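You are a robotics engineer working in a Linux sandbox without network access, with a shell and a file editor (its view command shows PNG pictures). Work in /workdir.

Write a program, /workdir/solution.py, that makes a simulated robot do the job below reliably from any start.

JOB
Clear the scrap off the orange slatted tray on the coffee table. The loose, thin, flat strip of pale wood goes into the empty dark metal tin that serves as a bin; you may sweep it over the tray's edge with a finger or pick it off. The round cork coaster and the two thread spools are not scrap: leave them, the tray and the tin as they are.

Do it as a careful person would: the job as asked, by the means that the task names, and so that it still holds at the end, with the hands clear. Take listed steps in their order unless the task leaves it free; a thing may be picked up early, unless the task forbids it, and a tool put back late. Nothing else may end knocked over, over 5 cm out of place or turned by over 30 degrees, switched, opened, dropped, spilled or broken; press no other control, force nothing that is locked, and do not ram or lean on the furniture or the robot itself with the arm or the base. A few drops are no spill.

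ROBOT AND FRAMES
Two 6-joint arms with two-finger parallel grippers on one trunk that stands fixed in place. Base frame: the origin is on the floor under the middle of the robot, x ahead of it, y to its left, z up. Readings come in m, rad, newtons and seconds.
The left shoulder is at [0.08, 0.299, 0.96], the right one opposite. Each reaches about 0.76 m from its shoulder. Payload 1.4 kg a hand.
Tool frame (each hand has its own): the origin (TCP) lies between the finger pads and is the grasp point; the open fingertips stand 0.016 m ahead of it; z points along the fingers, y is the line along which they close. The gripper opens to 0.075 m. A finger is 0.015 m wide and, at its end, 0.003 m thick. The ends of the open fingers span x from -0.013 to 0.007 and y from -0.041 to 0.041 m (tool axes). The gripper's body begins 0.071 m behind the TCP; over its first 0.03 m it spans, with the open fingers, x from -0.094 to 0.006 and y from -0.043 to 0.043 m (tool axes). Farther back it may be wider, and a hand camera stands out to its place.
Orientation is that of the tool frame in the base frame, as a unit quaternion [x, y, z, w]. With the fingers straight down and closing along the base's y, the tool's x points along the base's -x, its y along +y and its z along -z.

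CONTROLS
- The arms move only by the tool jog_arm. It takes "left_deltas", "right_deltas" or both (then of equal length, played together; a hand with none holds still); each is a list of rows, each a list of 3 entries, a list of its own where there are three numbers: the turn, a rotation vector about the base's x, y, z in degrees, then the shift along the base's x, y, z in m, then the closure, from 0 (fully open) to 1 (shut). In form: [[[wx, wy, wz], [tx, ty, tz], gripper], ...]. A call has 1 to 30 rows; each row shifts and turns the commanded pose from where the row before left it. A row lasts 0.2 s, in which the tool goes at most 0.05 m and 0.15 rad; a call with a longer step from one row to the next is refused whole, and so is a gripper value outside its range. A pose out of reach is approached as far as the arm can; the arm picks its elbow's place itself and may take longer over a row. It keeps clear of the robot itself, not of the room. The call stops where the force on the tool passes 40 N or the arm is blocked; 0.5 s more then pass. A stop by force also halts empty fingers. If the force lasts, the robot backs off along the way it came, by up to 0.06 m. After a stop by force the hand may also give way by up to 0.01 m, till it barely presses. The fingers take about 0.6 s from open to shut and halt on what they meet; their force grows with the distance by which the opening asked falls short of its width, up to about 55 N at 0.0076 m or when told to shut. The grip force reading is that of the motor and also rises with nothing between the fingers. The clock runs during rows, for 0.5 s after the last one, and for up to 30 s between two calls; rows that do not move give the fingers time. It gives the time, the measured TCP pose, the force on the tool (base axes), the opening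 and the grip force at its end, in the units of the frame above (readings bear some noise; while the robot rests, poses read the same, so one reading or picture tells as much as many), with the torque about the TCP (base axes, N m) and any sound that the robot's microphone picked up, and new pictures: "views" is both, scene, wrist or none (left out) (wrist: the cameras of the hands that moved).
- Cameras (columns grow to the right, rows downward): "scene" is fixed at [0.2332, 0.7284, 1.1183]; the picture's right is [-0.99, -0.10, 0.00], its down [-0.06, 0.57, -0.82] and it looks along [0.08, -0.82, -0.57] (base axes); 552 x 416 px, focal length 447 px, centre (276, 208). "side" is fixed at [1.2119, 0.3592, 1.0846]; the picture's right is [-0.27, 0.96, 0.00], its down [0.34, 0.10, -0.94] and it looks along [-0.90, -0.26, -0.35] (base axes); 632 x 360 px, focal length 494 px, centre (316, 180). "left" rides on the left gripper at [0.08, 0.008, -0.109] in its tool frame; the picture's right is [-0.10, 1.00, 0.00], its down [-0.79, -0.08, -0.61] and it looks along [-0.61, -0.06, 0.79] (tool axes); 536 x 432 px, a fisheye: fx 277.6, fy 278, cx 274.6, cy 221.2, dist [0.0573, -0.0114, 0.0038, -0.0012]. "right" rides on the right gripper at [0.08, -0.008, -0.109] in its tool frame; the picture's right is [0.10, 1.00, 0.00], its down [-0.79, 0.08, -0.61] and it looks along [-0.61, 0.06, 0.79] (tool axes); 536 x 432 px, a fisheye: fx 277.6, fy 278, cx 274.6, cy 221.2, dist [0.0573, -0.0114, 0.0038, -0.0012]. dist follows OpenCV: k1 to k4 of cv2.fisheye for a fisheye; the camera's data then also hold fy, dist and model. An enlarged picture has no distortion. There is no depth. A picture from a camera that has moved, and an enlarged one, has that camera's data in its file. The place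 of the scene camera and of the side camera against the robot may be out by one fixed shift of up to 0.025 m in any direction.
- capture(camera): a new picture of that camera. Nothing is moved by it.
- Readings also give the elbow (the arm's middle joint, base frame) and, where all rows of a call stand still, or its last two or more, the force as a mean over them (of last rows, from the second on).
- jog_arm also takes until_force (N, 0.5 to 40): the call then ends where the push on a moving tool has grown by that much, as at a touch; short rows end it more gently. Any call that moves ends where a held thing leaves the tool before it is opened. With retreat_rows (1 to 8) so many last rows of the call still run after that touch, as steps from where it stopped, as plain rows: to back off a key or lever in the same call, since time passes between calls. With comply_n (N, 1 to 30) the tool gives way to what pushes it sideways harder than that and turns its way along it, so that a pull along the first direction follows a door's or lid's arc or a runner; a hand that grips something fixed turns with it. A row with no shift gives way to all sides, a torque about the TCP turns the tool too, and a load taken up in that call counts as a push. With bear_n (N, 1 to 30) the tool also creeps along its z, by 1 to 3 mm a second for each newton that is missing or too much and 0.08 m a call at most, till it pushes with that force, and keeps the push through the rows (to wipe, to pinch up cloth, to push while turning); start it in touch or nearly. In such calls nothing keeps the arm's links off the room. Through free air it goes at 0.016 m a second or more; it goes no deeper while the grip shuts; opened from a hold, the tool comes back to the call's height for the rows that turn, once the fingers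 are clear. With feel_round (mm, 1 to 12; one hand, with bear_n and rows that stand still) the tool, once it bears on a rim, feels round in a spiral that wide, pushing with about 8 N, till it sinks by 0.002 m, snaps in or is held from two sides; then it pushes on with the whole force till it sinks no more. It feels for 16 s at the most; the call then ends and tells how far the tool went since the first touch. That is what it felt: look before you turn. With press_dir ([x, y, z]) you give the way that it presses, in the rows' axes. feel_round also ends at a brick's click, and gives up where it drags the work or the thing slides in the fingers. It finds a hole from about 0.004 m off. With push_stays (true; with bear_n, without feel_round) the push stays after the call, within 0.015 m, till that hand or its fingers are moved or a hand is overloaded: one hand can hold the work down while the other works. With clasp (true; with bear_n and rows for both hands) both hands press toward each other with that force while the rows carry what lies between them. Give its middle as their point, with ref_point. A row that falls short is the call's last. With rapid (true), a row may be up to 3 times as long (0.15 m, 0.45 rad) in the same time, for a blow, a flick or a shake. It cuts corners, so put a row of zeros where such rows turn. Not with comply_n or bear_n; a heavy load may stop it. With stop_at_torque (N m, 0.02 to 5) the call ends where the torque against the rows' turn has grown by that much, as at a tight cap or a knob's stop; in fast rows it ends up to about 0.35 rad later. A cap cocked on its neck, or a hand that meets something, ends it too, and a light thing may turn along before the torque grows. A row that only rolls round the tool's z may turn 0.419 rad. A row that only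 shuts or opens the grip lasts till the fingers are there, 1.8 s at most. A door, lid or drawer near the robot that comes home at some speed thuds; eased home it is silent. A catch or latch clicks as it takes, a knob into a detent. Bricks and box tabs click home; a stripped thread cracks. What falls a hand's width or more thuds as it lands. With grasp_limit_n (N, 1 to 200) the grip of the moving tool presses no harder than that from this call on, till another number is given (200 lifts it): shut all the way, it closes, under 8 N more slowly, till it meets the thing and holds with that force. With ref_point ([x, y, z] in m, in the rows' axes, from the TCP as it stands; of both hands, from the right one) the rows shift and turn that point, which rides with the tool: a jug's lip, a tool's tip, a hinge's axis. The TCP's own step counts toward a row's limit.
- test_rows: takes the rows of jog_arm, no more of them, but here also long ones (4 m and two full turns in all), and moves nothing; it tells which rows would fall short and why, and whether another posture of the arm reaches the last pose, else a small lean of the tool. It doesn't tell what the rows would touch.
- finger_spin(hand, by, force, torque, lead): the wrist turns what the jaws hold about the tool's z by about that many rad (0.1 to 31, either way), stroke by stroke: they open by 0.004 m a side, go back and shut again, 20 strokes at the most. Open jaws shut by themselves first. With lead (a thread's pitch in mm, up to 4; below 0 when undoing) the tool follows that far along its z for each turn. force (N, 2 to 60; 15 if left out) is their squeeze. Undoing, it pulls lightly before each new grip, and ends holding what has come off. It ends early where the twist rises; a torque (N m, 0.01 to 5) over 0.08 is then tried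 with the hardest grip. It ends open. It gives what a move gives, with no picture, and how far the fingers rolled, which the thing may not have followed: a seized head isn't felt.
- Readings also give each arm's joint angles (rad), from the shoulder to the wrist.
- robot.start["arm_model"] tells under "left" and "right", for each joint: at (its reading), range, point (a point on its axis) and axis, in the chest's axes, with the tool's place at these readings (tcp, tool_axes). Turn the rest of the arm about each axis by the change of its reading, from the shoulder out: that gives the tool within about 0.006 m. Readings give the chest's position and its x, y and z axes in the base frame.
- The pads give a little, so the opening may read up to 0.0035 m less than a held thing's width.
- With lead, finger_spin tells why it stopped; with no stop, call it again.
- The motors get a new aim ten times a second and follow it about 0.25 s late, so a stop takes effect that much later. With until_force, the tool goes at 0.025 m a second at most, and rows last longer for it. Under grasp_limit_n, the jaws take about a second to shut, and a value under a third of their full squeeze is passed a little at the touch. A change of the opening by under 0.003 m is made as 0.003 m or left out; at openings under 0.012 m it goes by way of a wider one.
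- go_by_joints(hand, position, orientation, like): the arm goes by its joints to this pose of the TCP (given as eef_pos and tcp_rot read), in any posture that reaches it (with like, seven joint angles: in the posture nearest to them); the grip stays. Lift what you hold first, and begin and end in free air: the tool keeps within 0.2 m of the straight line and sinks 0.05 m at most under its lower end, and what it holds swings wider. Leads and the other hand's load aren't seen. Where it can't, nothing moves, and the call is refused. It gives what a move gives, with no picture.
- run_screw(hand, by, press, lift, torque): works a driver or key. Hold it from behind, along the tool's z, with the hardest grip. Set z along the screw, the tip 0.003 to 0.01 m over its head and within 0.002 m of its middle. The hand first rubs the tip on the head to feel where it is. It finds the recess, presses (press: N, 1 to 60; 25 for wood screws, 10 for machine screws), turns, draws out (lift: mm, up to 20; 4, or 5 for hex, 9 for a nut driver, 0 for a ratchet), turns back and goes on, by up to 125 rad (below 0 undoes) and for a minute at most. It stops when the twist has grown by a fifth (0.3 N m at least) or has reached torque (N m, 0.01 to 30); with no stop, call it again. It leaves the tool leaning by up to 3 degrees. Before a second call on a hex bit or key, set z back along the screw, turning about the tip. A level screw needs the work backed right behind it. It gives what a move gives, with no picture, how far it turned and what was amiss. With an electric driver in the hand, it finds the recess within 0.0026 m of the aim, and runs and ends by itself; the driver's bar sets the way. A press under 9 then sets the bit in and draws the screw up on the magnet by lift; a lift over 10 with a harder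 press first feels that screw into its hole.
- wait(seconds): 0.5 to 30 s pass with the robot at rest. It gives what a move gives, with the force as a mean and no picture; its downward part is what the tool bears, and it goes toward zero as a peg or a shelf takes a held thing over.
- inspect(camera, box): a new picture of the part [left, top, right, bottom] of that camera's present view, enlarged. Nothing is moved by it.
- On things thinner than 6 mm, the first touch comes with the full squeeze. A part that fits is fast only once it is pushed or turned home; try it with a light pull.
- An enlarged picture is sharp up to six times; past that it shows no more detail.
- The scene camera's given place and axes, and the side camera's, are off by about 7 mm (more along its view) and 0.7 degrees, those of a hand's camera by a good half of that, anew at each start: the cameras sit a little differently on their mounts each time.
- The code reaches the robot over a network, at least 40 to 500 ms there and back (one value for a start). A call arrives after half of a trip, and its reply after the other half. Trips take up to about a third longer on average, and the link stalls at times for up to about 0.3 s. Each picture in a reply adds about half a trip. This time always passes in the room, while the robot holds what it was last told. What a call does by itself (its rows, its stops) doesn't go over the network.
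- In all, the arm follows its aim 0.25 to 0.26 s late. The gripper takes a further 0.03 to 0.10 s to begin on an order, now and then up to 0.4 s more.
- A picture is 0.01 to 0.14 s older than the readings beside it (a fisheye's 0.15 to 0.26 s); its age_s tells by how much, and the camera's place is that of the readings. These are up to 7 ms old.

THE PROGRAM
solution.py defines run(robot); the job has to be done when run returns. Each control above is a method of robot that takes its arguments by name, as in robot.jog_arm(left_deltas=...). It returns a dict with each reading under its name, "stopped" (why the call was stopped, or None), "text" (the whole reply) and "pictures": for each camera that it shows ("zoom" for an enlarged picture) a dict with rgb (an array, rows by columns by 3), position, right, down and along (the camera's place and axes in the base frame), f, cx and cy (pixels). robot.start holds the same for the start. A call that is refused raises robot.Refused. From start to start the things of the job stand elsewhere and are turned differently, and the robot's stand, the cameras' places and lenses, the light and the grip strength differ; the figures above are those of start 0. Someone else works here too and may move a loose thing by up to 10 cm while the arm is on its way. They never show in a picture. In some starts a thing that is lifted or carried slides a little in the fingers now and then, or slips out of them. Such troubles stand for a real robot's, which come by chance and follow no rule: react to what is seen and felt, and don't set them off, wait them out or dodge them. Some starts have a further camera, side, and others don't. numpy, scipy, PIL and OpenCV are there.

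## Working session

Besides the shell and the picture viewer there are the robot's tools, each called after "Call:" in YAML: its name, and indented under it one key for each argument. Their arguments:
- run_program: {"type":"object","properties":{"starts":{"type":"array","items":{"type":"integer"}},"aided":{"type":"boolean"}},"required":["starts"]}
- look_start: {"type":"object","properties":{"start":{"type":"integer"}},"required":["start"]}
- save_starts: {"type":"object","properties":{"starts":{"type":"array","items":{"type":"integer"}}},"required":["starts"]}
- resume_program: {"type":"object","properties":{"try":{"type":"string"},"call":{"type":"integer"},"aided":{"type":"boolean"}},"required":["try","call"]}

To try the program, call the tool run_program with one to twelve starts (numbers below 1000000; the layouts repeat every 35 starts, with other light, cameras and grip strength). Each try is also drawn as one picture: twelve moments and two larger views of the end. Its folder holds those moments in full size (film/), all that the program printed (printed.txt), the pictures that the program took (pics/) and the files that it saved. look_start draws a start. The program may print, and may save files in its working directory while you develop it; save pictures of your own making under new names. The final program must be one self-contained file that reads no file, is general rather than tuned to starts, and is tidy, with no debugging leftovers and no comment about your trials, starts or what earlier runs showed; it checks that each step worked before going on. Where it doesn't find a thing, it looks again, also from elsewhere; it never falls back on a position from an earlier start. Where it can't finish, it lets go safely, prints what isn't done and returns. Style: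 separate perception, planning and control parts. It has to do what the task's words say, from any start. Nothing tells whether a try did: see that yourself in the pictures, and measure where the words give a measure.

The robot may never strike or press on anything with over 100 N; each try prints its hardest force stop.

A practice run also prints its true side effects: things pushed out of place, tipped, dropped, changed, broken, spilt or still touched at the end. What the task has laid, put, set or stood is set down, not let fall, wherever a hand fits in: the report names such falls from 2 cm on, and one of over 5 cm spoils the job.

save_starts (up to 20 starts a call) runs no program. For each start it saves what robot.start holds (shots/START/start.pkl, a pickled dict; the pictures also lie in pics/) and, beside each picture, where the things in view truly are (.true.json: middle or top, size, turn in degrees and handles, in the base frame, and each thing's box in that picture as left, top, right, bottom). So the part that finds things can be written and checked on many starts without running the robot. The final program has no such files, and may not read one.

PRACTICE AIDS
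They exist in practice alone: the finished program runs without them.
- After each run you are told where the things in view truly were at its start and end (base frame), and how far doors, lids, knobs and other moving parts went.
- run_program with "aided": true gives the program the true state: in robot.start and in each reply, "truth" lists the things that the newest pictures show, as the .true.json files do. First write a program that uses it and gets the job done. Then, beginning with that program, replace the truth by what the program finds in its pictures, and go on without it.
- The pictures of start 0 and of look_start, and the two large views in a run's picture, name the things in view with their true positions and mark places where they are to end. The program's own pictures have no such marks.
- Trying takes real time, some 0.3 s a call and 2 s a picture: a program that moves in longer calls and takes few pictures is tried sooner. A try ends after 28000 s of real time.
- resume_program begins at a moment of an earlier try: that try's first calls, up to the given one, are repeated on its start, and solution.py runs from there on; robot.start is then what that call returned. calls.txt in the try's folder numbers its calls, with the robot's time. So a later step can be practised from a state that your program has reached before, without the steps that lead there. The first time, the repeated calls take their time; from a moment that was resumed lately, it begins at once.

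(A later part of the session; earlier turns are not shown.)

View /workdir/v/b.png

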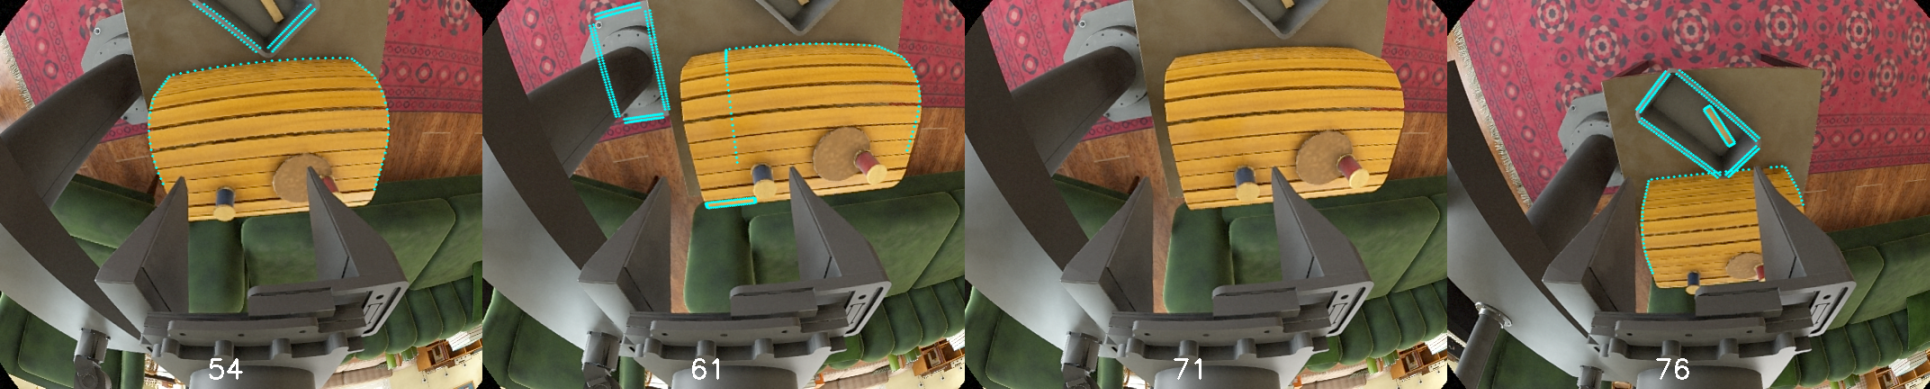

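View /workdir/v/a.png

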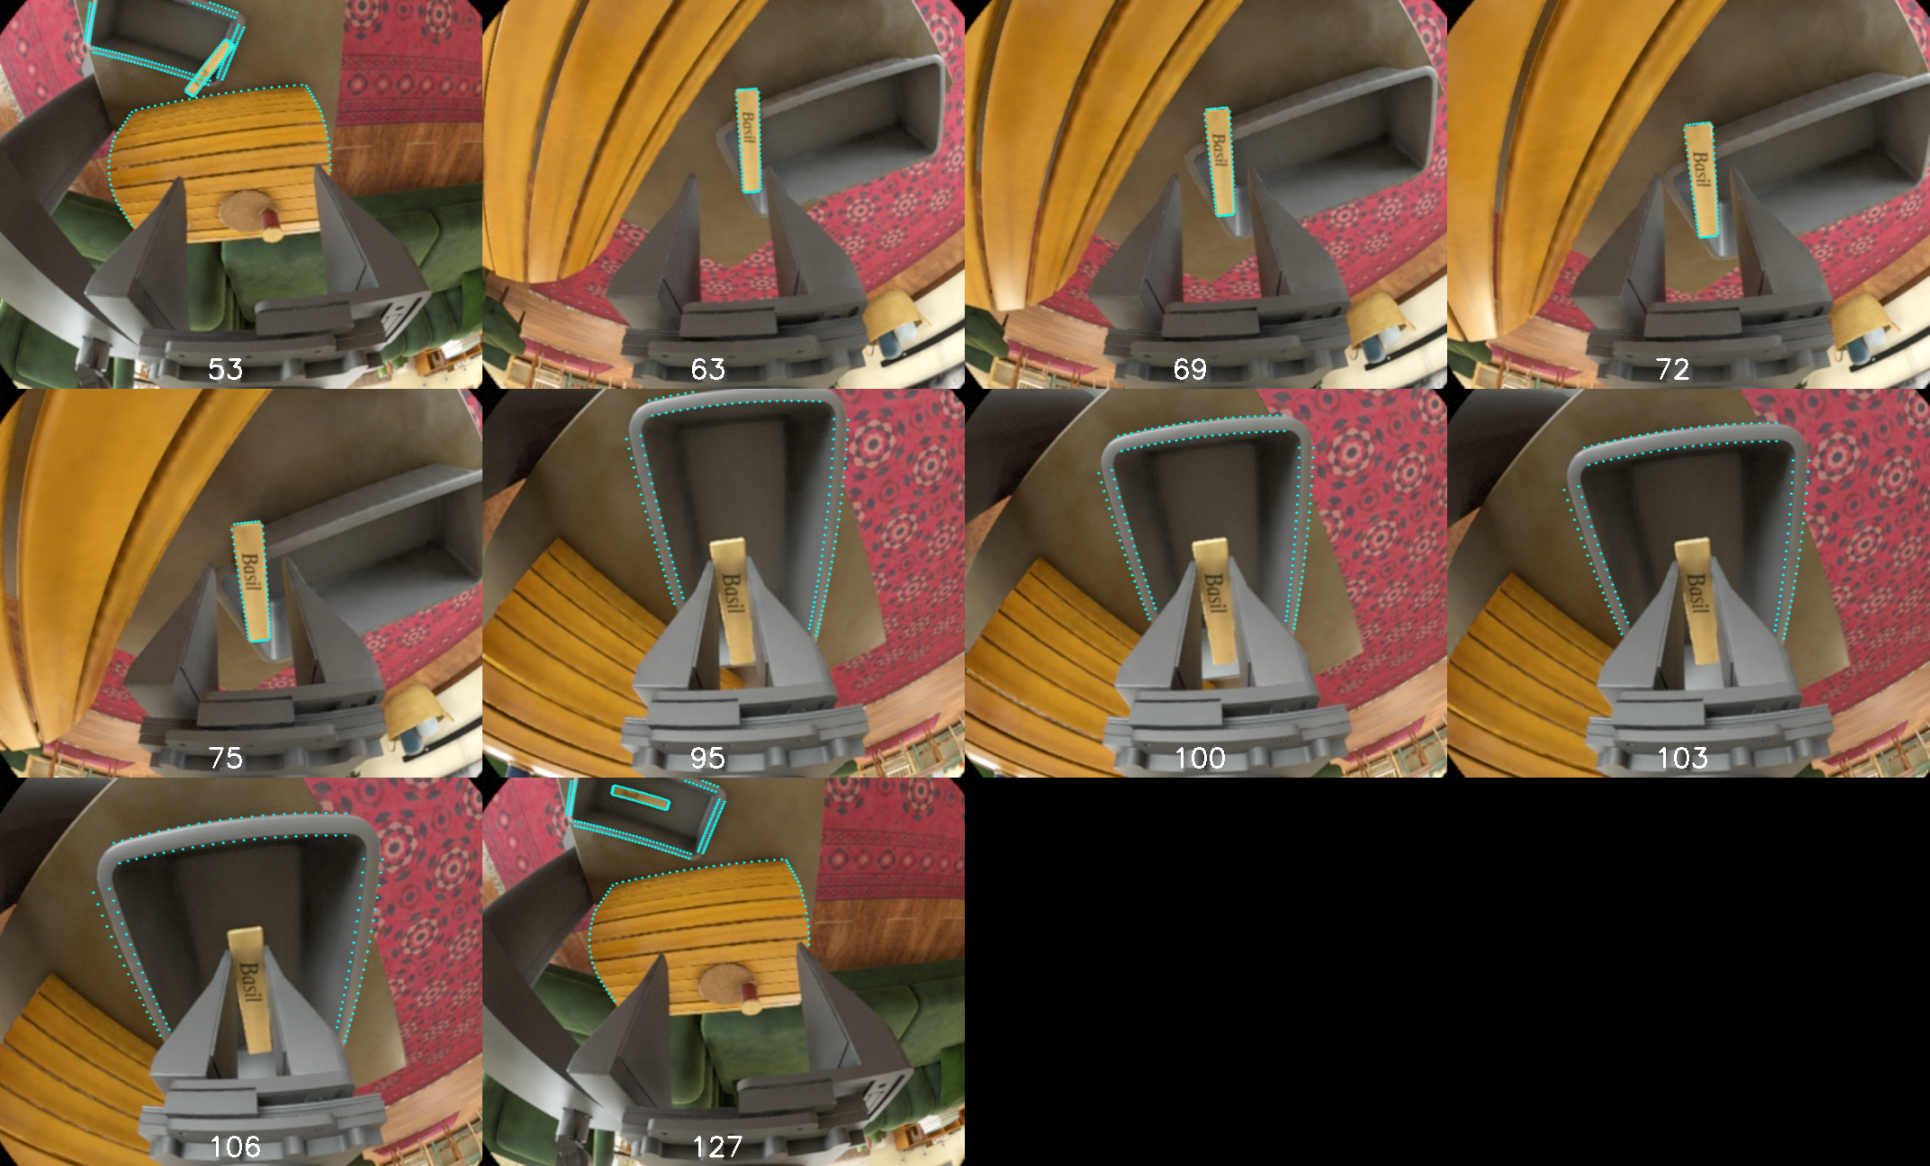

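```bash
cd /workdir && cat src/a_head.py src/b_perc.py
```

```text
"""Takes the wooden strip off the slatted tray and lays it into the tin, with the left hand.

Perception fits the outlines of strip, tin and tray in the pictures of the hand's camera.
Planning chooses hand poses and routes that are in reach and clear of the things around.
Control moves in stages, and looks or feels after each of them.

A pose is [x, y, z, yaw, pitch, roll] of the point between the fingertips (m, degrees). At zero
angles the fingers point down and the camera is on the robot's side of them.
"""
import itertools
from contextlib import suppress
from dataclasses import dataclass

import cv2
import numpy as np
from scipy.optimize import least_squares
from scipy.spatial.transform import Rotation

# ------------------------------------------------------------------------------------------ shapes

UP = np.array([0.0, 0.0, 1.0])

STRIP_SIZE, STRIP_THICKNESS = np.array([0.110, 0.018]), 0.003
TIN_RIM, TIN_FLOOR = np.array([0.250, 0.130]), np.array([0.205, 0.090])
TIN_LIP, TIN_CORNER, TIN_DEPTH, TIN_HEIGHT = 0.009, 0.016, 0.066, 0.070
TRAY_LENGTH, TRAY_HEIGHT = 0.360, 0.194
# Half of the tray's arch: distance from its middle, height against its top.
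TRAY_ARCH = np.array([[0.0, 0.0], [0.045, 0.0], [0.075, -0.006], [0.100, -0.020],
                      [0.120, -0.046], [0.134, -0.085], [0.135, -TRAY_HEIGHT]])
SPOOL_TOP = 0.055

FULL_OPENING = 0.075
TIP = np.array([0.0, 0.0, 0.016])
# Sections through a finger, from its tip: tool z, back x, front x, thickness.
FINGER = np.array([[0.016, -0.0068, 0.005, 0.0027], [-0.0113, -0.0269, 0.006, 0.0072],
                   [-0.046, -0.070, 0.006, 0.0219], [-0.064, -0.094, 0.006, 0.024]])
SHOULDER_BEAM = np.array([[-0.09, -0.44, 0.79], [0.16, 0.44, 0.855]])
COLUMN_RADIUS = 0.085


class Setback(Exception):
    """A step has failed; the job goes on from a fresh look."""


class GiveUp(Exception):
    """The job can't be carried on."""


def unit(v):
    return v / np.maximum(np.linalg.norm(v, axis=-1, keepdims=True), 1e-12)


def dot(a, b):
    return (a * b).sum(-1)


def wrap(angle, period=360.0):
    return (angle + period / 2) % period - period / 2


def turn(vector):
    """Rotation matrix of a rotation vector in degrees."""
    return Rotation.from_rotvec(vector, degrees=True).as_matrix()


def box_corners(low, high):
    return np.array(list(itertools.product(*zip(low, high))))


def finger_corners(opening, side):
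    """Corners of one finger in the tool frame, section by section."""
    return np.array([[[x, side * (opening / 2 + y), z] for x in (back, front) for y in (0, thick)]
                     for z, back, front, thick in FINGER])


def palm_corners(opening):
    half_width = max(0.045, opening / 2 + 0.03)
    return box_corners([-0.1, -half_width, -0.09], [0.006, half_width, -0.062])


@dataclass
class Thing:
    """Where a thing is: the middle of its top, and its axes (x lengthwise, z up)."""
    centre: np.ndarray
    axes: np.ndarray

    @classmethod
    def level(cls, centre, yaw):
        return cls(np.asarray(centre, float), turn([0, 0, yaw]))

    @property
    def yaw(self):
        return np.degrees(np.arctan2(self.axes[1, 0], self.axes[0, 0]))

    def world(self, points):
        return points @ self.axes.T + self.centre

    def local(self, points):
        return (points - self.centre) @ self.axes

    def facing(self, yaw):
        """The same thing, counted from whichever end puts its x nearer to yaw."""
        if abs(wrap(self.yaw - yaw)) <= 90:
            return self
        return Thing(self.centre, self.axes * [-1, -1, 1])


def displacement(thing, other, length):
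    """How far the ends of a thing of that length lie from the other's, seen from above."""
    ends = np.array([[-length / 2, 0, 0], [length / 2, 0, 0]])
    return np.linalg.norm((thing.world(ends) - other.world(ends))[:, :2], axis=1).max()


@dataclass
class Scene:
    tin: Thing = None
    tray: Thing = None

    @property
    def table_height(self):
        return self.tin.centre[2] - TIN_HEIGHT

    def in_tin(self, thing):
        place = self.tin.local(thing.centre)
        return np.all(np.abs(place[:2]) < TIN_RIM / 2 - TIN_LIP) and place[2] < -0.01

    def on_tray(self, thing):
        return thing.centre[2] > self.table_height + TRAY_HEIGHT / 2


# -------------------------------------------------------------------------------------- perception

class View:
    """A picture of the hand's fisheye camera, with the hand as it stood.

    mount corrects the camera's seat on the hand: a shift and a turn, both in tool axes.
    """

    def __init__(self, picture, tcp, tool, opening, mount):
        self.picture, self.tcp, self.tool = picture, tcp, tool
        self.opening, self.mount = opening, mount
        self.rgb = picture['rgb'].astype(np.float32)
        seat = np.stack([picture['right'], picture['down'], picture['along']], 1)
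        self.position = picture['position'] + tool @ mount[:3]
        self.axes = tool @ turn(mount[3:]) @ tool.T @ seat
        self.framed = self._shrunk(self.rgb.max(2) >= 4)
        self.clear = self.framed & self._shrunk(self._beside_hand())

    def remounted(self, mount):
        return View(self.picture, self.tcp, self.tool, self.opening, mount)

    def project(self, points):
        lens = self.picture
        ray = (points - self.position) @ self.axes
        angle = np.arctan2(np.hypot(ray[..., 0], ray[..., 1]), ray[..., 2])
        square = np.minimum(angle, 1.5) ** 2
        radius = angle * (1 + square * np.polyval(lens['dist'][::-1], square))
        offset = unit(ray[..., :2]) * radius[..., None] * [lens['f'], lens['fy']]
        return offset + [lens['cx'] - 0.5, lens['cy'] - 0.5]

    def on_hand(self, points):
        return self.tcp + points @ self.tool.T

    def at(self, image, points):
        """An image's values where the points appear."""
        return sample(image, self.project(points))

    def sees(self, points):
        """Which points are in the picture and hidden by no part of the robot."""
        ray = points - self.position
        ray[np.abs(ray) < 1e-9] = 1e-9
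        a = (SHOULDER_BEAM[0] - 0.01 - self.position) / ray
        b = (SHOULDER_BEAM[1] + 0.01 - self.position) / ray
        enter, leave = np.minimum(a, b).max(-1), np.maximum(a, b).min(-1)
        return (self.at(self.clear, points) > 0) & ~((enter < leave) & (leave > 0) & (enter < 1))

    def _beside_hand(self):
        clear = np.ones(self.rgb.shape[:2], np.uint8)
        parts = [palm_corners(self.opening)]
        for side in (-1, 1):
            sections = finger_corners(self.opening, side)
            parts += [np.vstack(pair) for pair in zip(sections, sections[1:])]
        if self.opening < STRIP_SIZE[1] + 0.005:
            parts.append(np.vstack([finger_corners(self.opening, side)[:3, 0] for side in (-1, 1)]))
        for corners in parts:
            dense = np.linspace(corners[:, None], corners[None], 5).reshape(-1, 3)
            outline = self.project(self.on_hand(dense)).astype(np.int32)
            cv2.fillConvexPoly(clear, cv2.convexHull(outline), 0)
        return clear

    @staticmethod
    def _shrunk(mask):
        return cv2.erode(mask.astype(np.uint8), np.ones((7, 7), np.uint8), borderValue=0)


def sample(image, pixels):
    grid = pixels.astype(np.float32).reshape(-1, pixels.shape[-2], 2)
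    values = cv2.remap(image, grid, None, cv2.INTER_LINEAR, borderMode=cv2.BORDER_CONSTANT)
    return values.reshape(pixels.shape[:-1] + image.shape[2:])


def plan_grid(centre, radius, cell):
    steps = np.arange(-int(radius / cell), int(radius / cell) + 1) * cell
    x, y = np.meshgrid(steps, steps)
    return np.stack([x, y, 0 * x], -1) + centre


def pale_wood(rgb):
    return np.log(rgb[..., 1] + 1.5 * rgb[..., 2] + 80) / 0.05


def metal_grey(rgb):
    return np.clip((rgb[..., 2] + 4) / (rgb[..., 0] + 4), 0.35, 0.92) / 0.06


def shade(rgb):
    return -np.log(rgb[..., 2] + 10) / 0.1


def finger_grey(rgb):
    return -np.minimum(rgb[..., 0] - rgb[..., 2], 80) / 12


def orange(rgb):
    """1 on the tray, the gaps between its slats included, and 0 elsewhere."""
    red, green, blue = np.moveaxis(rgb + 2, -1, 0)
    mask = (red > 45) & (blue < 0.3 * green + 0.06 * red) & (np.abs(green / red - 0.6) < 0.12)
    mask = cv2.morphologyEx(mask.astype(np.uint8), cv2.MORPH_OPEN, np.ones((3, 3), np.uint8))
    return cv2.morphologyEx(mask, cv2.MORPH_CLOSE, np.ones((11, 11), np.uint8)).astype(np.float32)


def tray_wood(rgb):
    return orange(rgb) / 0.3


class Outline:
    """Points on straight edges, each of which is (start, end, number of points).

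    A part is (edges, feature): across those edges, from left to right in a picture, that colour
    feature falls by 1 or more.
    """

    def __init__(self, *parts):
        self.features = [feature for _, feature in parts]
        starts, ends, counts, part = (np.array(column) for column in zip(
            *[(*edge, k) for k, (edges, _) in enumerate(parts) for edge in edges]))
        self.edge, self.part = np.repeat(np.arange(len(counts)), counts), np.repeat(part, counts)
        share = np.concatenate([(np.arange(n) + 0.5) / n for n in counts])
        self.points = starts[self.edge] + share[:, None] * (ends - starts)[self.edge]
        self.directions = unit(ends - starts)[self.edge]


def rectangle_edges(size, corner, side_points, end_points):
    x, y = size / 2
    return [((x - corner, y, 0), (corner - x, y, 0), side_points),
            ((-x, y - corner, 0), (-x, corner - y, 0), end_points),
            ((corner - x, -y, 0), (x - corner, -y, 0), side_points),
            ((x, corner - y, 0), (x, y - corner, 0), end_points)]


def tray_edges():
    """The arch at both ends, and between them the foot of the wall on the +y side."""
    arch = np.vstack([TRAY_ARCH[1] * [-1, 1], TRAY_ARCH[1:]])
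    end = np.c_[np.full(len(arch), TRAY_LENGTH / 2), arch]
    chain = np.vstack([end, end[::-1] * [-1, 1, 1]])
    counts = [8, 3, 3, 3, 4, 8]
    return list(zip(chain, chain[1:], counts + [24] + counts[::-1]))


def finger_edges(opening):
    edges = []
    for side in (-1, 1):
        sections = finger_corners(opening, side)
        chain = np.vstack([sections[2::-1, 3], sections[0, 2], sections[:2, 0]])[::side]
        edges += zip(chain, chain[1:], [14, 14, 4, 4, 14][::side])
    return edges


STRIP = Outline((rectangle_edges(STRIP_SIZE, 0.001, 22, 8), pale_wood))
TIN = Outline((rectangle_edges(TIN_RIM, TIN_CORNER, 36, 24), metal_grey),
              (rectangle_edges(TIN_RIM - 2 * TIN_LIP, TIN_CORNER - TIN_LIP, 36, 24), shade))
TRAY = Outline((tray_edges(), tray_wood))


def nearest_edges(view, features, outline, thing, reach, usable):
    """For each outline point: the best edge within reach pixels, its normal and its contrast."""
    pixels = view.project(thing.world(outline.points))
    ahead = view.project(thing.world(outline.points + 1e-3 * outline.directions))
    normal = unit(ahead - pixels) @ [[0, 1], [-1, 0]]
    steps = np.arange(-reach, reach + 0.1, 0.25)
    line = pixels[:, None] + steps[:, None] * normal[:, None]
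    gap = 1.25 * normal[:, None]
    drop = sample(features, line - gap) - sample(features, line + gap)
    drop = drop[np.arange(len(line)), :, outline.part] * sample(usable, line)
    best = np.argmax(drop * (1 - 0.5 * (steps / reach) ** 2), axis=1)
    near = np.abs(steps - steps[best][:, None]) <= 1.5
    peak = np.where(near, drop, 0).max(1)
    weight = near * (np.maximum(drop - 0.6 * peak[:, None], 0) + 1e-9)
    return pixels + normal * (dot(weight, steps) / weight.sum(1))[:, None], normal, peak


def fit_outline(view, outline, placed, spread, reaches, usable):
    """Finds the parameters for which placed(parameters), a Thing, puts an outline on edges.

    spread is how far from zero each parameter is expected; reaches are search widths in pixels.
    Returns the parameters, and which of the outline's points lie on an edge.
    """
    features = np.dstack([cv2.GaussianBlur(f(view.rgb), (0, 0), 0.5) for f in outline.features])
    scaled = np.zeros(len(spread))
    for reach in reaches:
        thing = placed(scaled * spread)
        edge, normal, contrast = nearest_edges(view, features, outline, thing, reach, usable)
        found = contrast > 1

        def misses(s):
            return dot(view.project(placed(s * spread).world(outline.points)) - edge, normal)

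        def residuals(s):
            miss = misses(s)[found] / max(0.3, reach / 8)
            return np.r_[np.sign(miss) * np.sqrt(np.log1p(miss ** 2) * 20 / len(found)), s]

        scaled = least_squares(residuals, scaled, max_nfev=25).x
    return scaled * spread, found & (np.abs(misses(scaled)) < 0.6 * reach)


def fit_mount(view):
    """The camera's true seat on the hand, from the fingers; and how well both of them fit."""
    camera = view.tool.T @ (view.position - view.tcp)

    def placed(change):
        back = turn(view.mount[3:]) @ turn(view.mount[3:] + change[3:]).T
        return Thing(view.on_hand(camera - back @ (camera + change[:3])), view.tool @ back)

    fingers = Outline((finger_edges(view.opening), finger_grey))
    spread = np.array([0.006, 0.006, 0.006, 0.5, 0.5, 0.5])
    change, on_edge = fit_outline(view, fingers, placed, spread, (20, 12, 6, 3, 2), view.framed)
    return view.mount + change, min(half.mean() for half in np.split(on_edge, 2))


@dataclass
class Match:
    """A fitted thing. Per side: the share of it that is seen, and of that the share that fits.

    A side fits as well as the best of its outline's parts; the score counts the others, too.
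    """
    thing: Thing
    seen: np.ndarray
    fitting: np.ndarray
    score: float


def refine(view, outline, guess, spread, reaches):
    """Fits a thing's pose; spread is the guess's likely error along its axes, then about them."""
    def placed(p):
        return Thing(guess.world(p[:3]), guess.axes @ turn(p[3:]))

    parameters, on_edge = fit_outline(view, outline, placed, np.array(spread), reaches, view.clear)
    thing = placed(parameters)
    seen = view.sees(thing.world(outline.points))
    total, seen, fitting = (np.bincount(outline.edge, weights).reshape(len(outline.features), -1)
                            for weights in (None, seen, seen & on_edge))
    seen, fitting = (seen / total).mean(0), (fitting + 0.5) / (seen + 0.5)
    return Match(thing, seen, fitting.max(0), np.mean(seen * (fitting.max(0) + fitting.mean(0) - 1)))


def propose(view, outline, centre, heights, radius, cell, count):
    """The likeliest places of a flat outline that lies level near centre, at one of the heights."""
    feature = outline.features[0](view.rgb)
    points, directions = outline.points[outline.part == 0], outline.directions[outline.part == 0]
    yaws = np.arange(0, 180, 4.5)
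    half = int(np.linalg.norm(points, axis=1).max() / cell) + 2
    kernels = np.zeros((len(yaws), 2, 2 * half + 1, 2 * half + 1), np.float32)
    for kernel, yaw in zip(kernels, yaws):
        flat_axes = turn([0, 0, yaw])[:2].T
        column, row = (np.rint(points @ flat_axes / cell).astype(int) + half).T
        for plane, inward in zip(kernel, (np.cross(UP, directions) @ flat_axes).T):
            np.add.at(plane, (row, column), inward)
    found = []
    for height in heights:
        grid = plan_grid([centre[0], centre[1], height], radius + half * cell, cell)
        slope_y, slope_x = np.gradient(cv2.GaussianBlur(view.at(feature, grid), (0, 0), 0.8))
        scale = view.sees(grid) / (np.hypot(slope_x, slope_y) + 0.5)
        slopes = [cv2.GaussianBlur(s * scale, (0, 0), 0.6) for s in (slope_x, slope_y)]
        scores = np.array([sum(cv2.filter2D(s, -1, k) for s, k in zip(slopes, kernel))
                           for kernel in kernels])[:, half:-half, half:-half]
        best = scores.max(0)
        peaks = np.argwhere(best == cv2.dilate(best, np.ones((9, 9), np.uint8)))
        for row, column in peaks[np.argsort(-best[tuple(peaks.T)])[:count]]:
            place = Thing.level(grid[row + half, column + half], yaws[scores[:, row, column].argmax()])
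            found.append((best[row, column], place))
    return [place for _, place in sorted(found, key=lambda item: -item[0])[:count]]


def inner_colour(view, outline, thing):
    """Green and blue of a thing's inside, as shares of its red."""
    points = thing.world(np.vstack([outline.points * [0.8, share, 0] for share in (0.3, 0.6)]))
    seen = view.sees(points)
    colour = np.median(view.at(view.rgb, points)[seen], axis=0) + 1 if seen.any() else np.ones(3)
    return colour[1:] / colour[0]


def best_match(matches, last):
    """The best match's thing, or None. The first one is favoured where it continues the last."""
    if not matches:
        return None
    favoured = last is not None and np.linalg.norm(matches[0].thing.centre - last.centre) < 0.02
    scores = [m.score + 0.05 * (favoured and m is matches[0]) for m in matches]
    thing = matches[int(np.argmax(scores))].thing
    return thing if last is None else thing.facing(last.yaw)


def find_tin(view, last=None):
    """The tin's rim: anywhere before the robot, or near where it was last."""
    if last is None:
        guesses = propose(view, TIN, [0.4, 0.15], np.arange(0.42, 0.68, 0.03), 0.35, 0.004, 5)
        least_seen, least_fitting = 0.85, 0.75
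    else:
        heights = last.centre[2] + np.array([-0.012, 0, 0.012])
        guesses = [last] + propose(view, TIN, last.centre, heights, 0.14, 0.004, 3)
        least_seen, least_fitting = 0.25, 0.86
    matches = []
    for guess in guesses:
        nearness = np.clip(0.35 / (view.position[2] - guess.centre[2]), 1, 3)
        match = refine(view, TIN, guess, [0.012, 0.012, 0.012, 2.5, 2.5, 3],
                       nearness * np.array([12, 6, 3, 2]))
        if (match.seen.mean() > least_seen
                and np.average(match.fitting, weights=match.seen) > least_fitting
                and inner_colour(view, TIN, match.thing)[1] > 0.48):
            matches.append(match)
    tin = best_match(matches, last)
    return tin and Thing.level(tin.centre, tin.yaw)


def find_tray(view, top, last=None):
    """The tray, with its top at about that height, as seen from beside its wall."""
    guess = last
    if last is None:
        grid = plan_grid([0.4, -0.1, top - 0.03], 0.45, 0.01)
        covered = grid[(view.at(orange(view.rgb), grid) > 0.5) & view.sees(grid)]
        if len(covered) < 150:
            return None
        toward_camera = unit((view.position - covered.mean(0)) * [1, 1, 0])
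        guess = Thing.level([*(covered.mean(0) - 0.07 * toward_camera)[:2], top], 0)
    spread = [0.05, 0.05, 0.005, 0.5, 0.5, 10] if last is None else [0.02, 0.02, 0.003, 0.5, 0.5, 2]
    match = refine(view, TRAY, guess, spread, (50, 30, 15, 8))
    if np.sum(match.seen * match.fitting) < 1.5:
        return None
    return Thing.level(match.thing.centre, match.thing.yaw)


def strip_matches(view, guesses):
    """Those fits from the guesses that have the strip's shape and colour."""
    matches = []
    for guess in guesses:
        match = refine(view, STRIP, guess, [0.01, 0.01, 0.015, 3, 4, 4], (10, 6, 3, 2))
        green, blue = inner_colour(view, STRIP, match.thing)
        whole = match.seen.mean() > 0.6 and match.fitting[::2].min() > 0.6
        if whole and match.score > 0.35 and 0.62 < green < 0.95 and 0.2 < blue < 0.64:
            matches.append(match)
    return matches


def follow_strip(view, last):
    """The strip, at or near where it was last."""
    heights = last.centre[2] + np.array([-0.012, 0, 0.012])
    guesses = propose(view, STRIP, last.centre, heights, 0.13, 0.002, 4)
    return best_match(strip_matches(view, [Thing.level(last.centre, last.yaw)] + guesses), last)


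def find_strip(view, scene):
    """The strip, wherever it lies: in the tin, on the tray or on the table."""
    def plausible(match):
        beside = view.at(orange(view.rgb), match.thing.world(STRIP.points * [1, 2.5, 1]))
        return match.fitting.min() > 0.72 and (scene.on_tray(match.thing) or beside.mean() < 0.35)

    slack = np.array([-0.015, 0.005, 0.025])
    between = (scene.tray.centre + scene.tin.centre) / 2
    for centre, height, radius in [(scene.tin.centre, scene.table_height, 0.1),
                                   (scene.tray.centre, scene.tray.centre[2], 0.2),
                                   (between, scene.table_height, 0.35)]:
        guesses = propose(view, STRIP, centre, height + slack, radius, 0.002, 6)
        matches = [match for match in strip_matches(view, guesses) if plausible(match)]
        if matches:
            return best_match(matches, None)
    return None


def tray_beside(view, strip, alongs):
    """For grips at these places along the strip: the share of bare tray under the fingertips."""
    patch = np.array([[x, side * y, -STRIP_THICKNESS] for x in np.linspace(-0.012, 0.012, 7)
                      for y in np.linspace(0.014, 0.027, 5) for side in (-1, 1)])
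    points = strip.world(patch + np.outer(alongs, [1, 0, 0])[:, None])
    return np.where(view.sees(points), view.at(orange(view.rgb), points), 0.9).mean(1)
```

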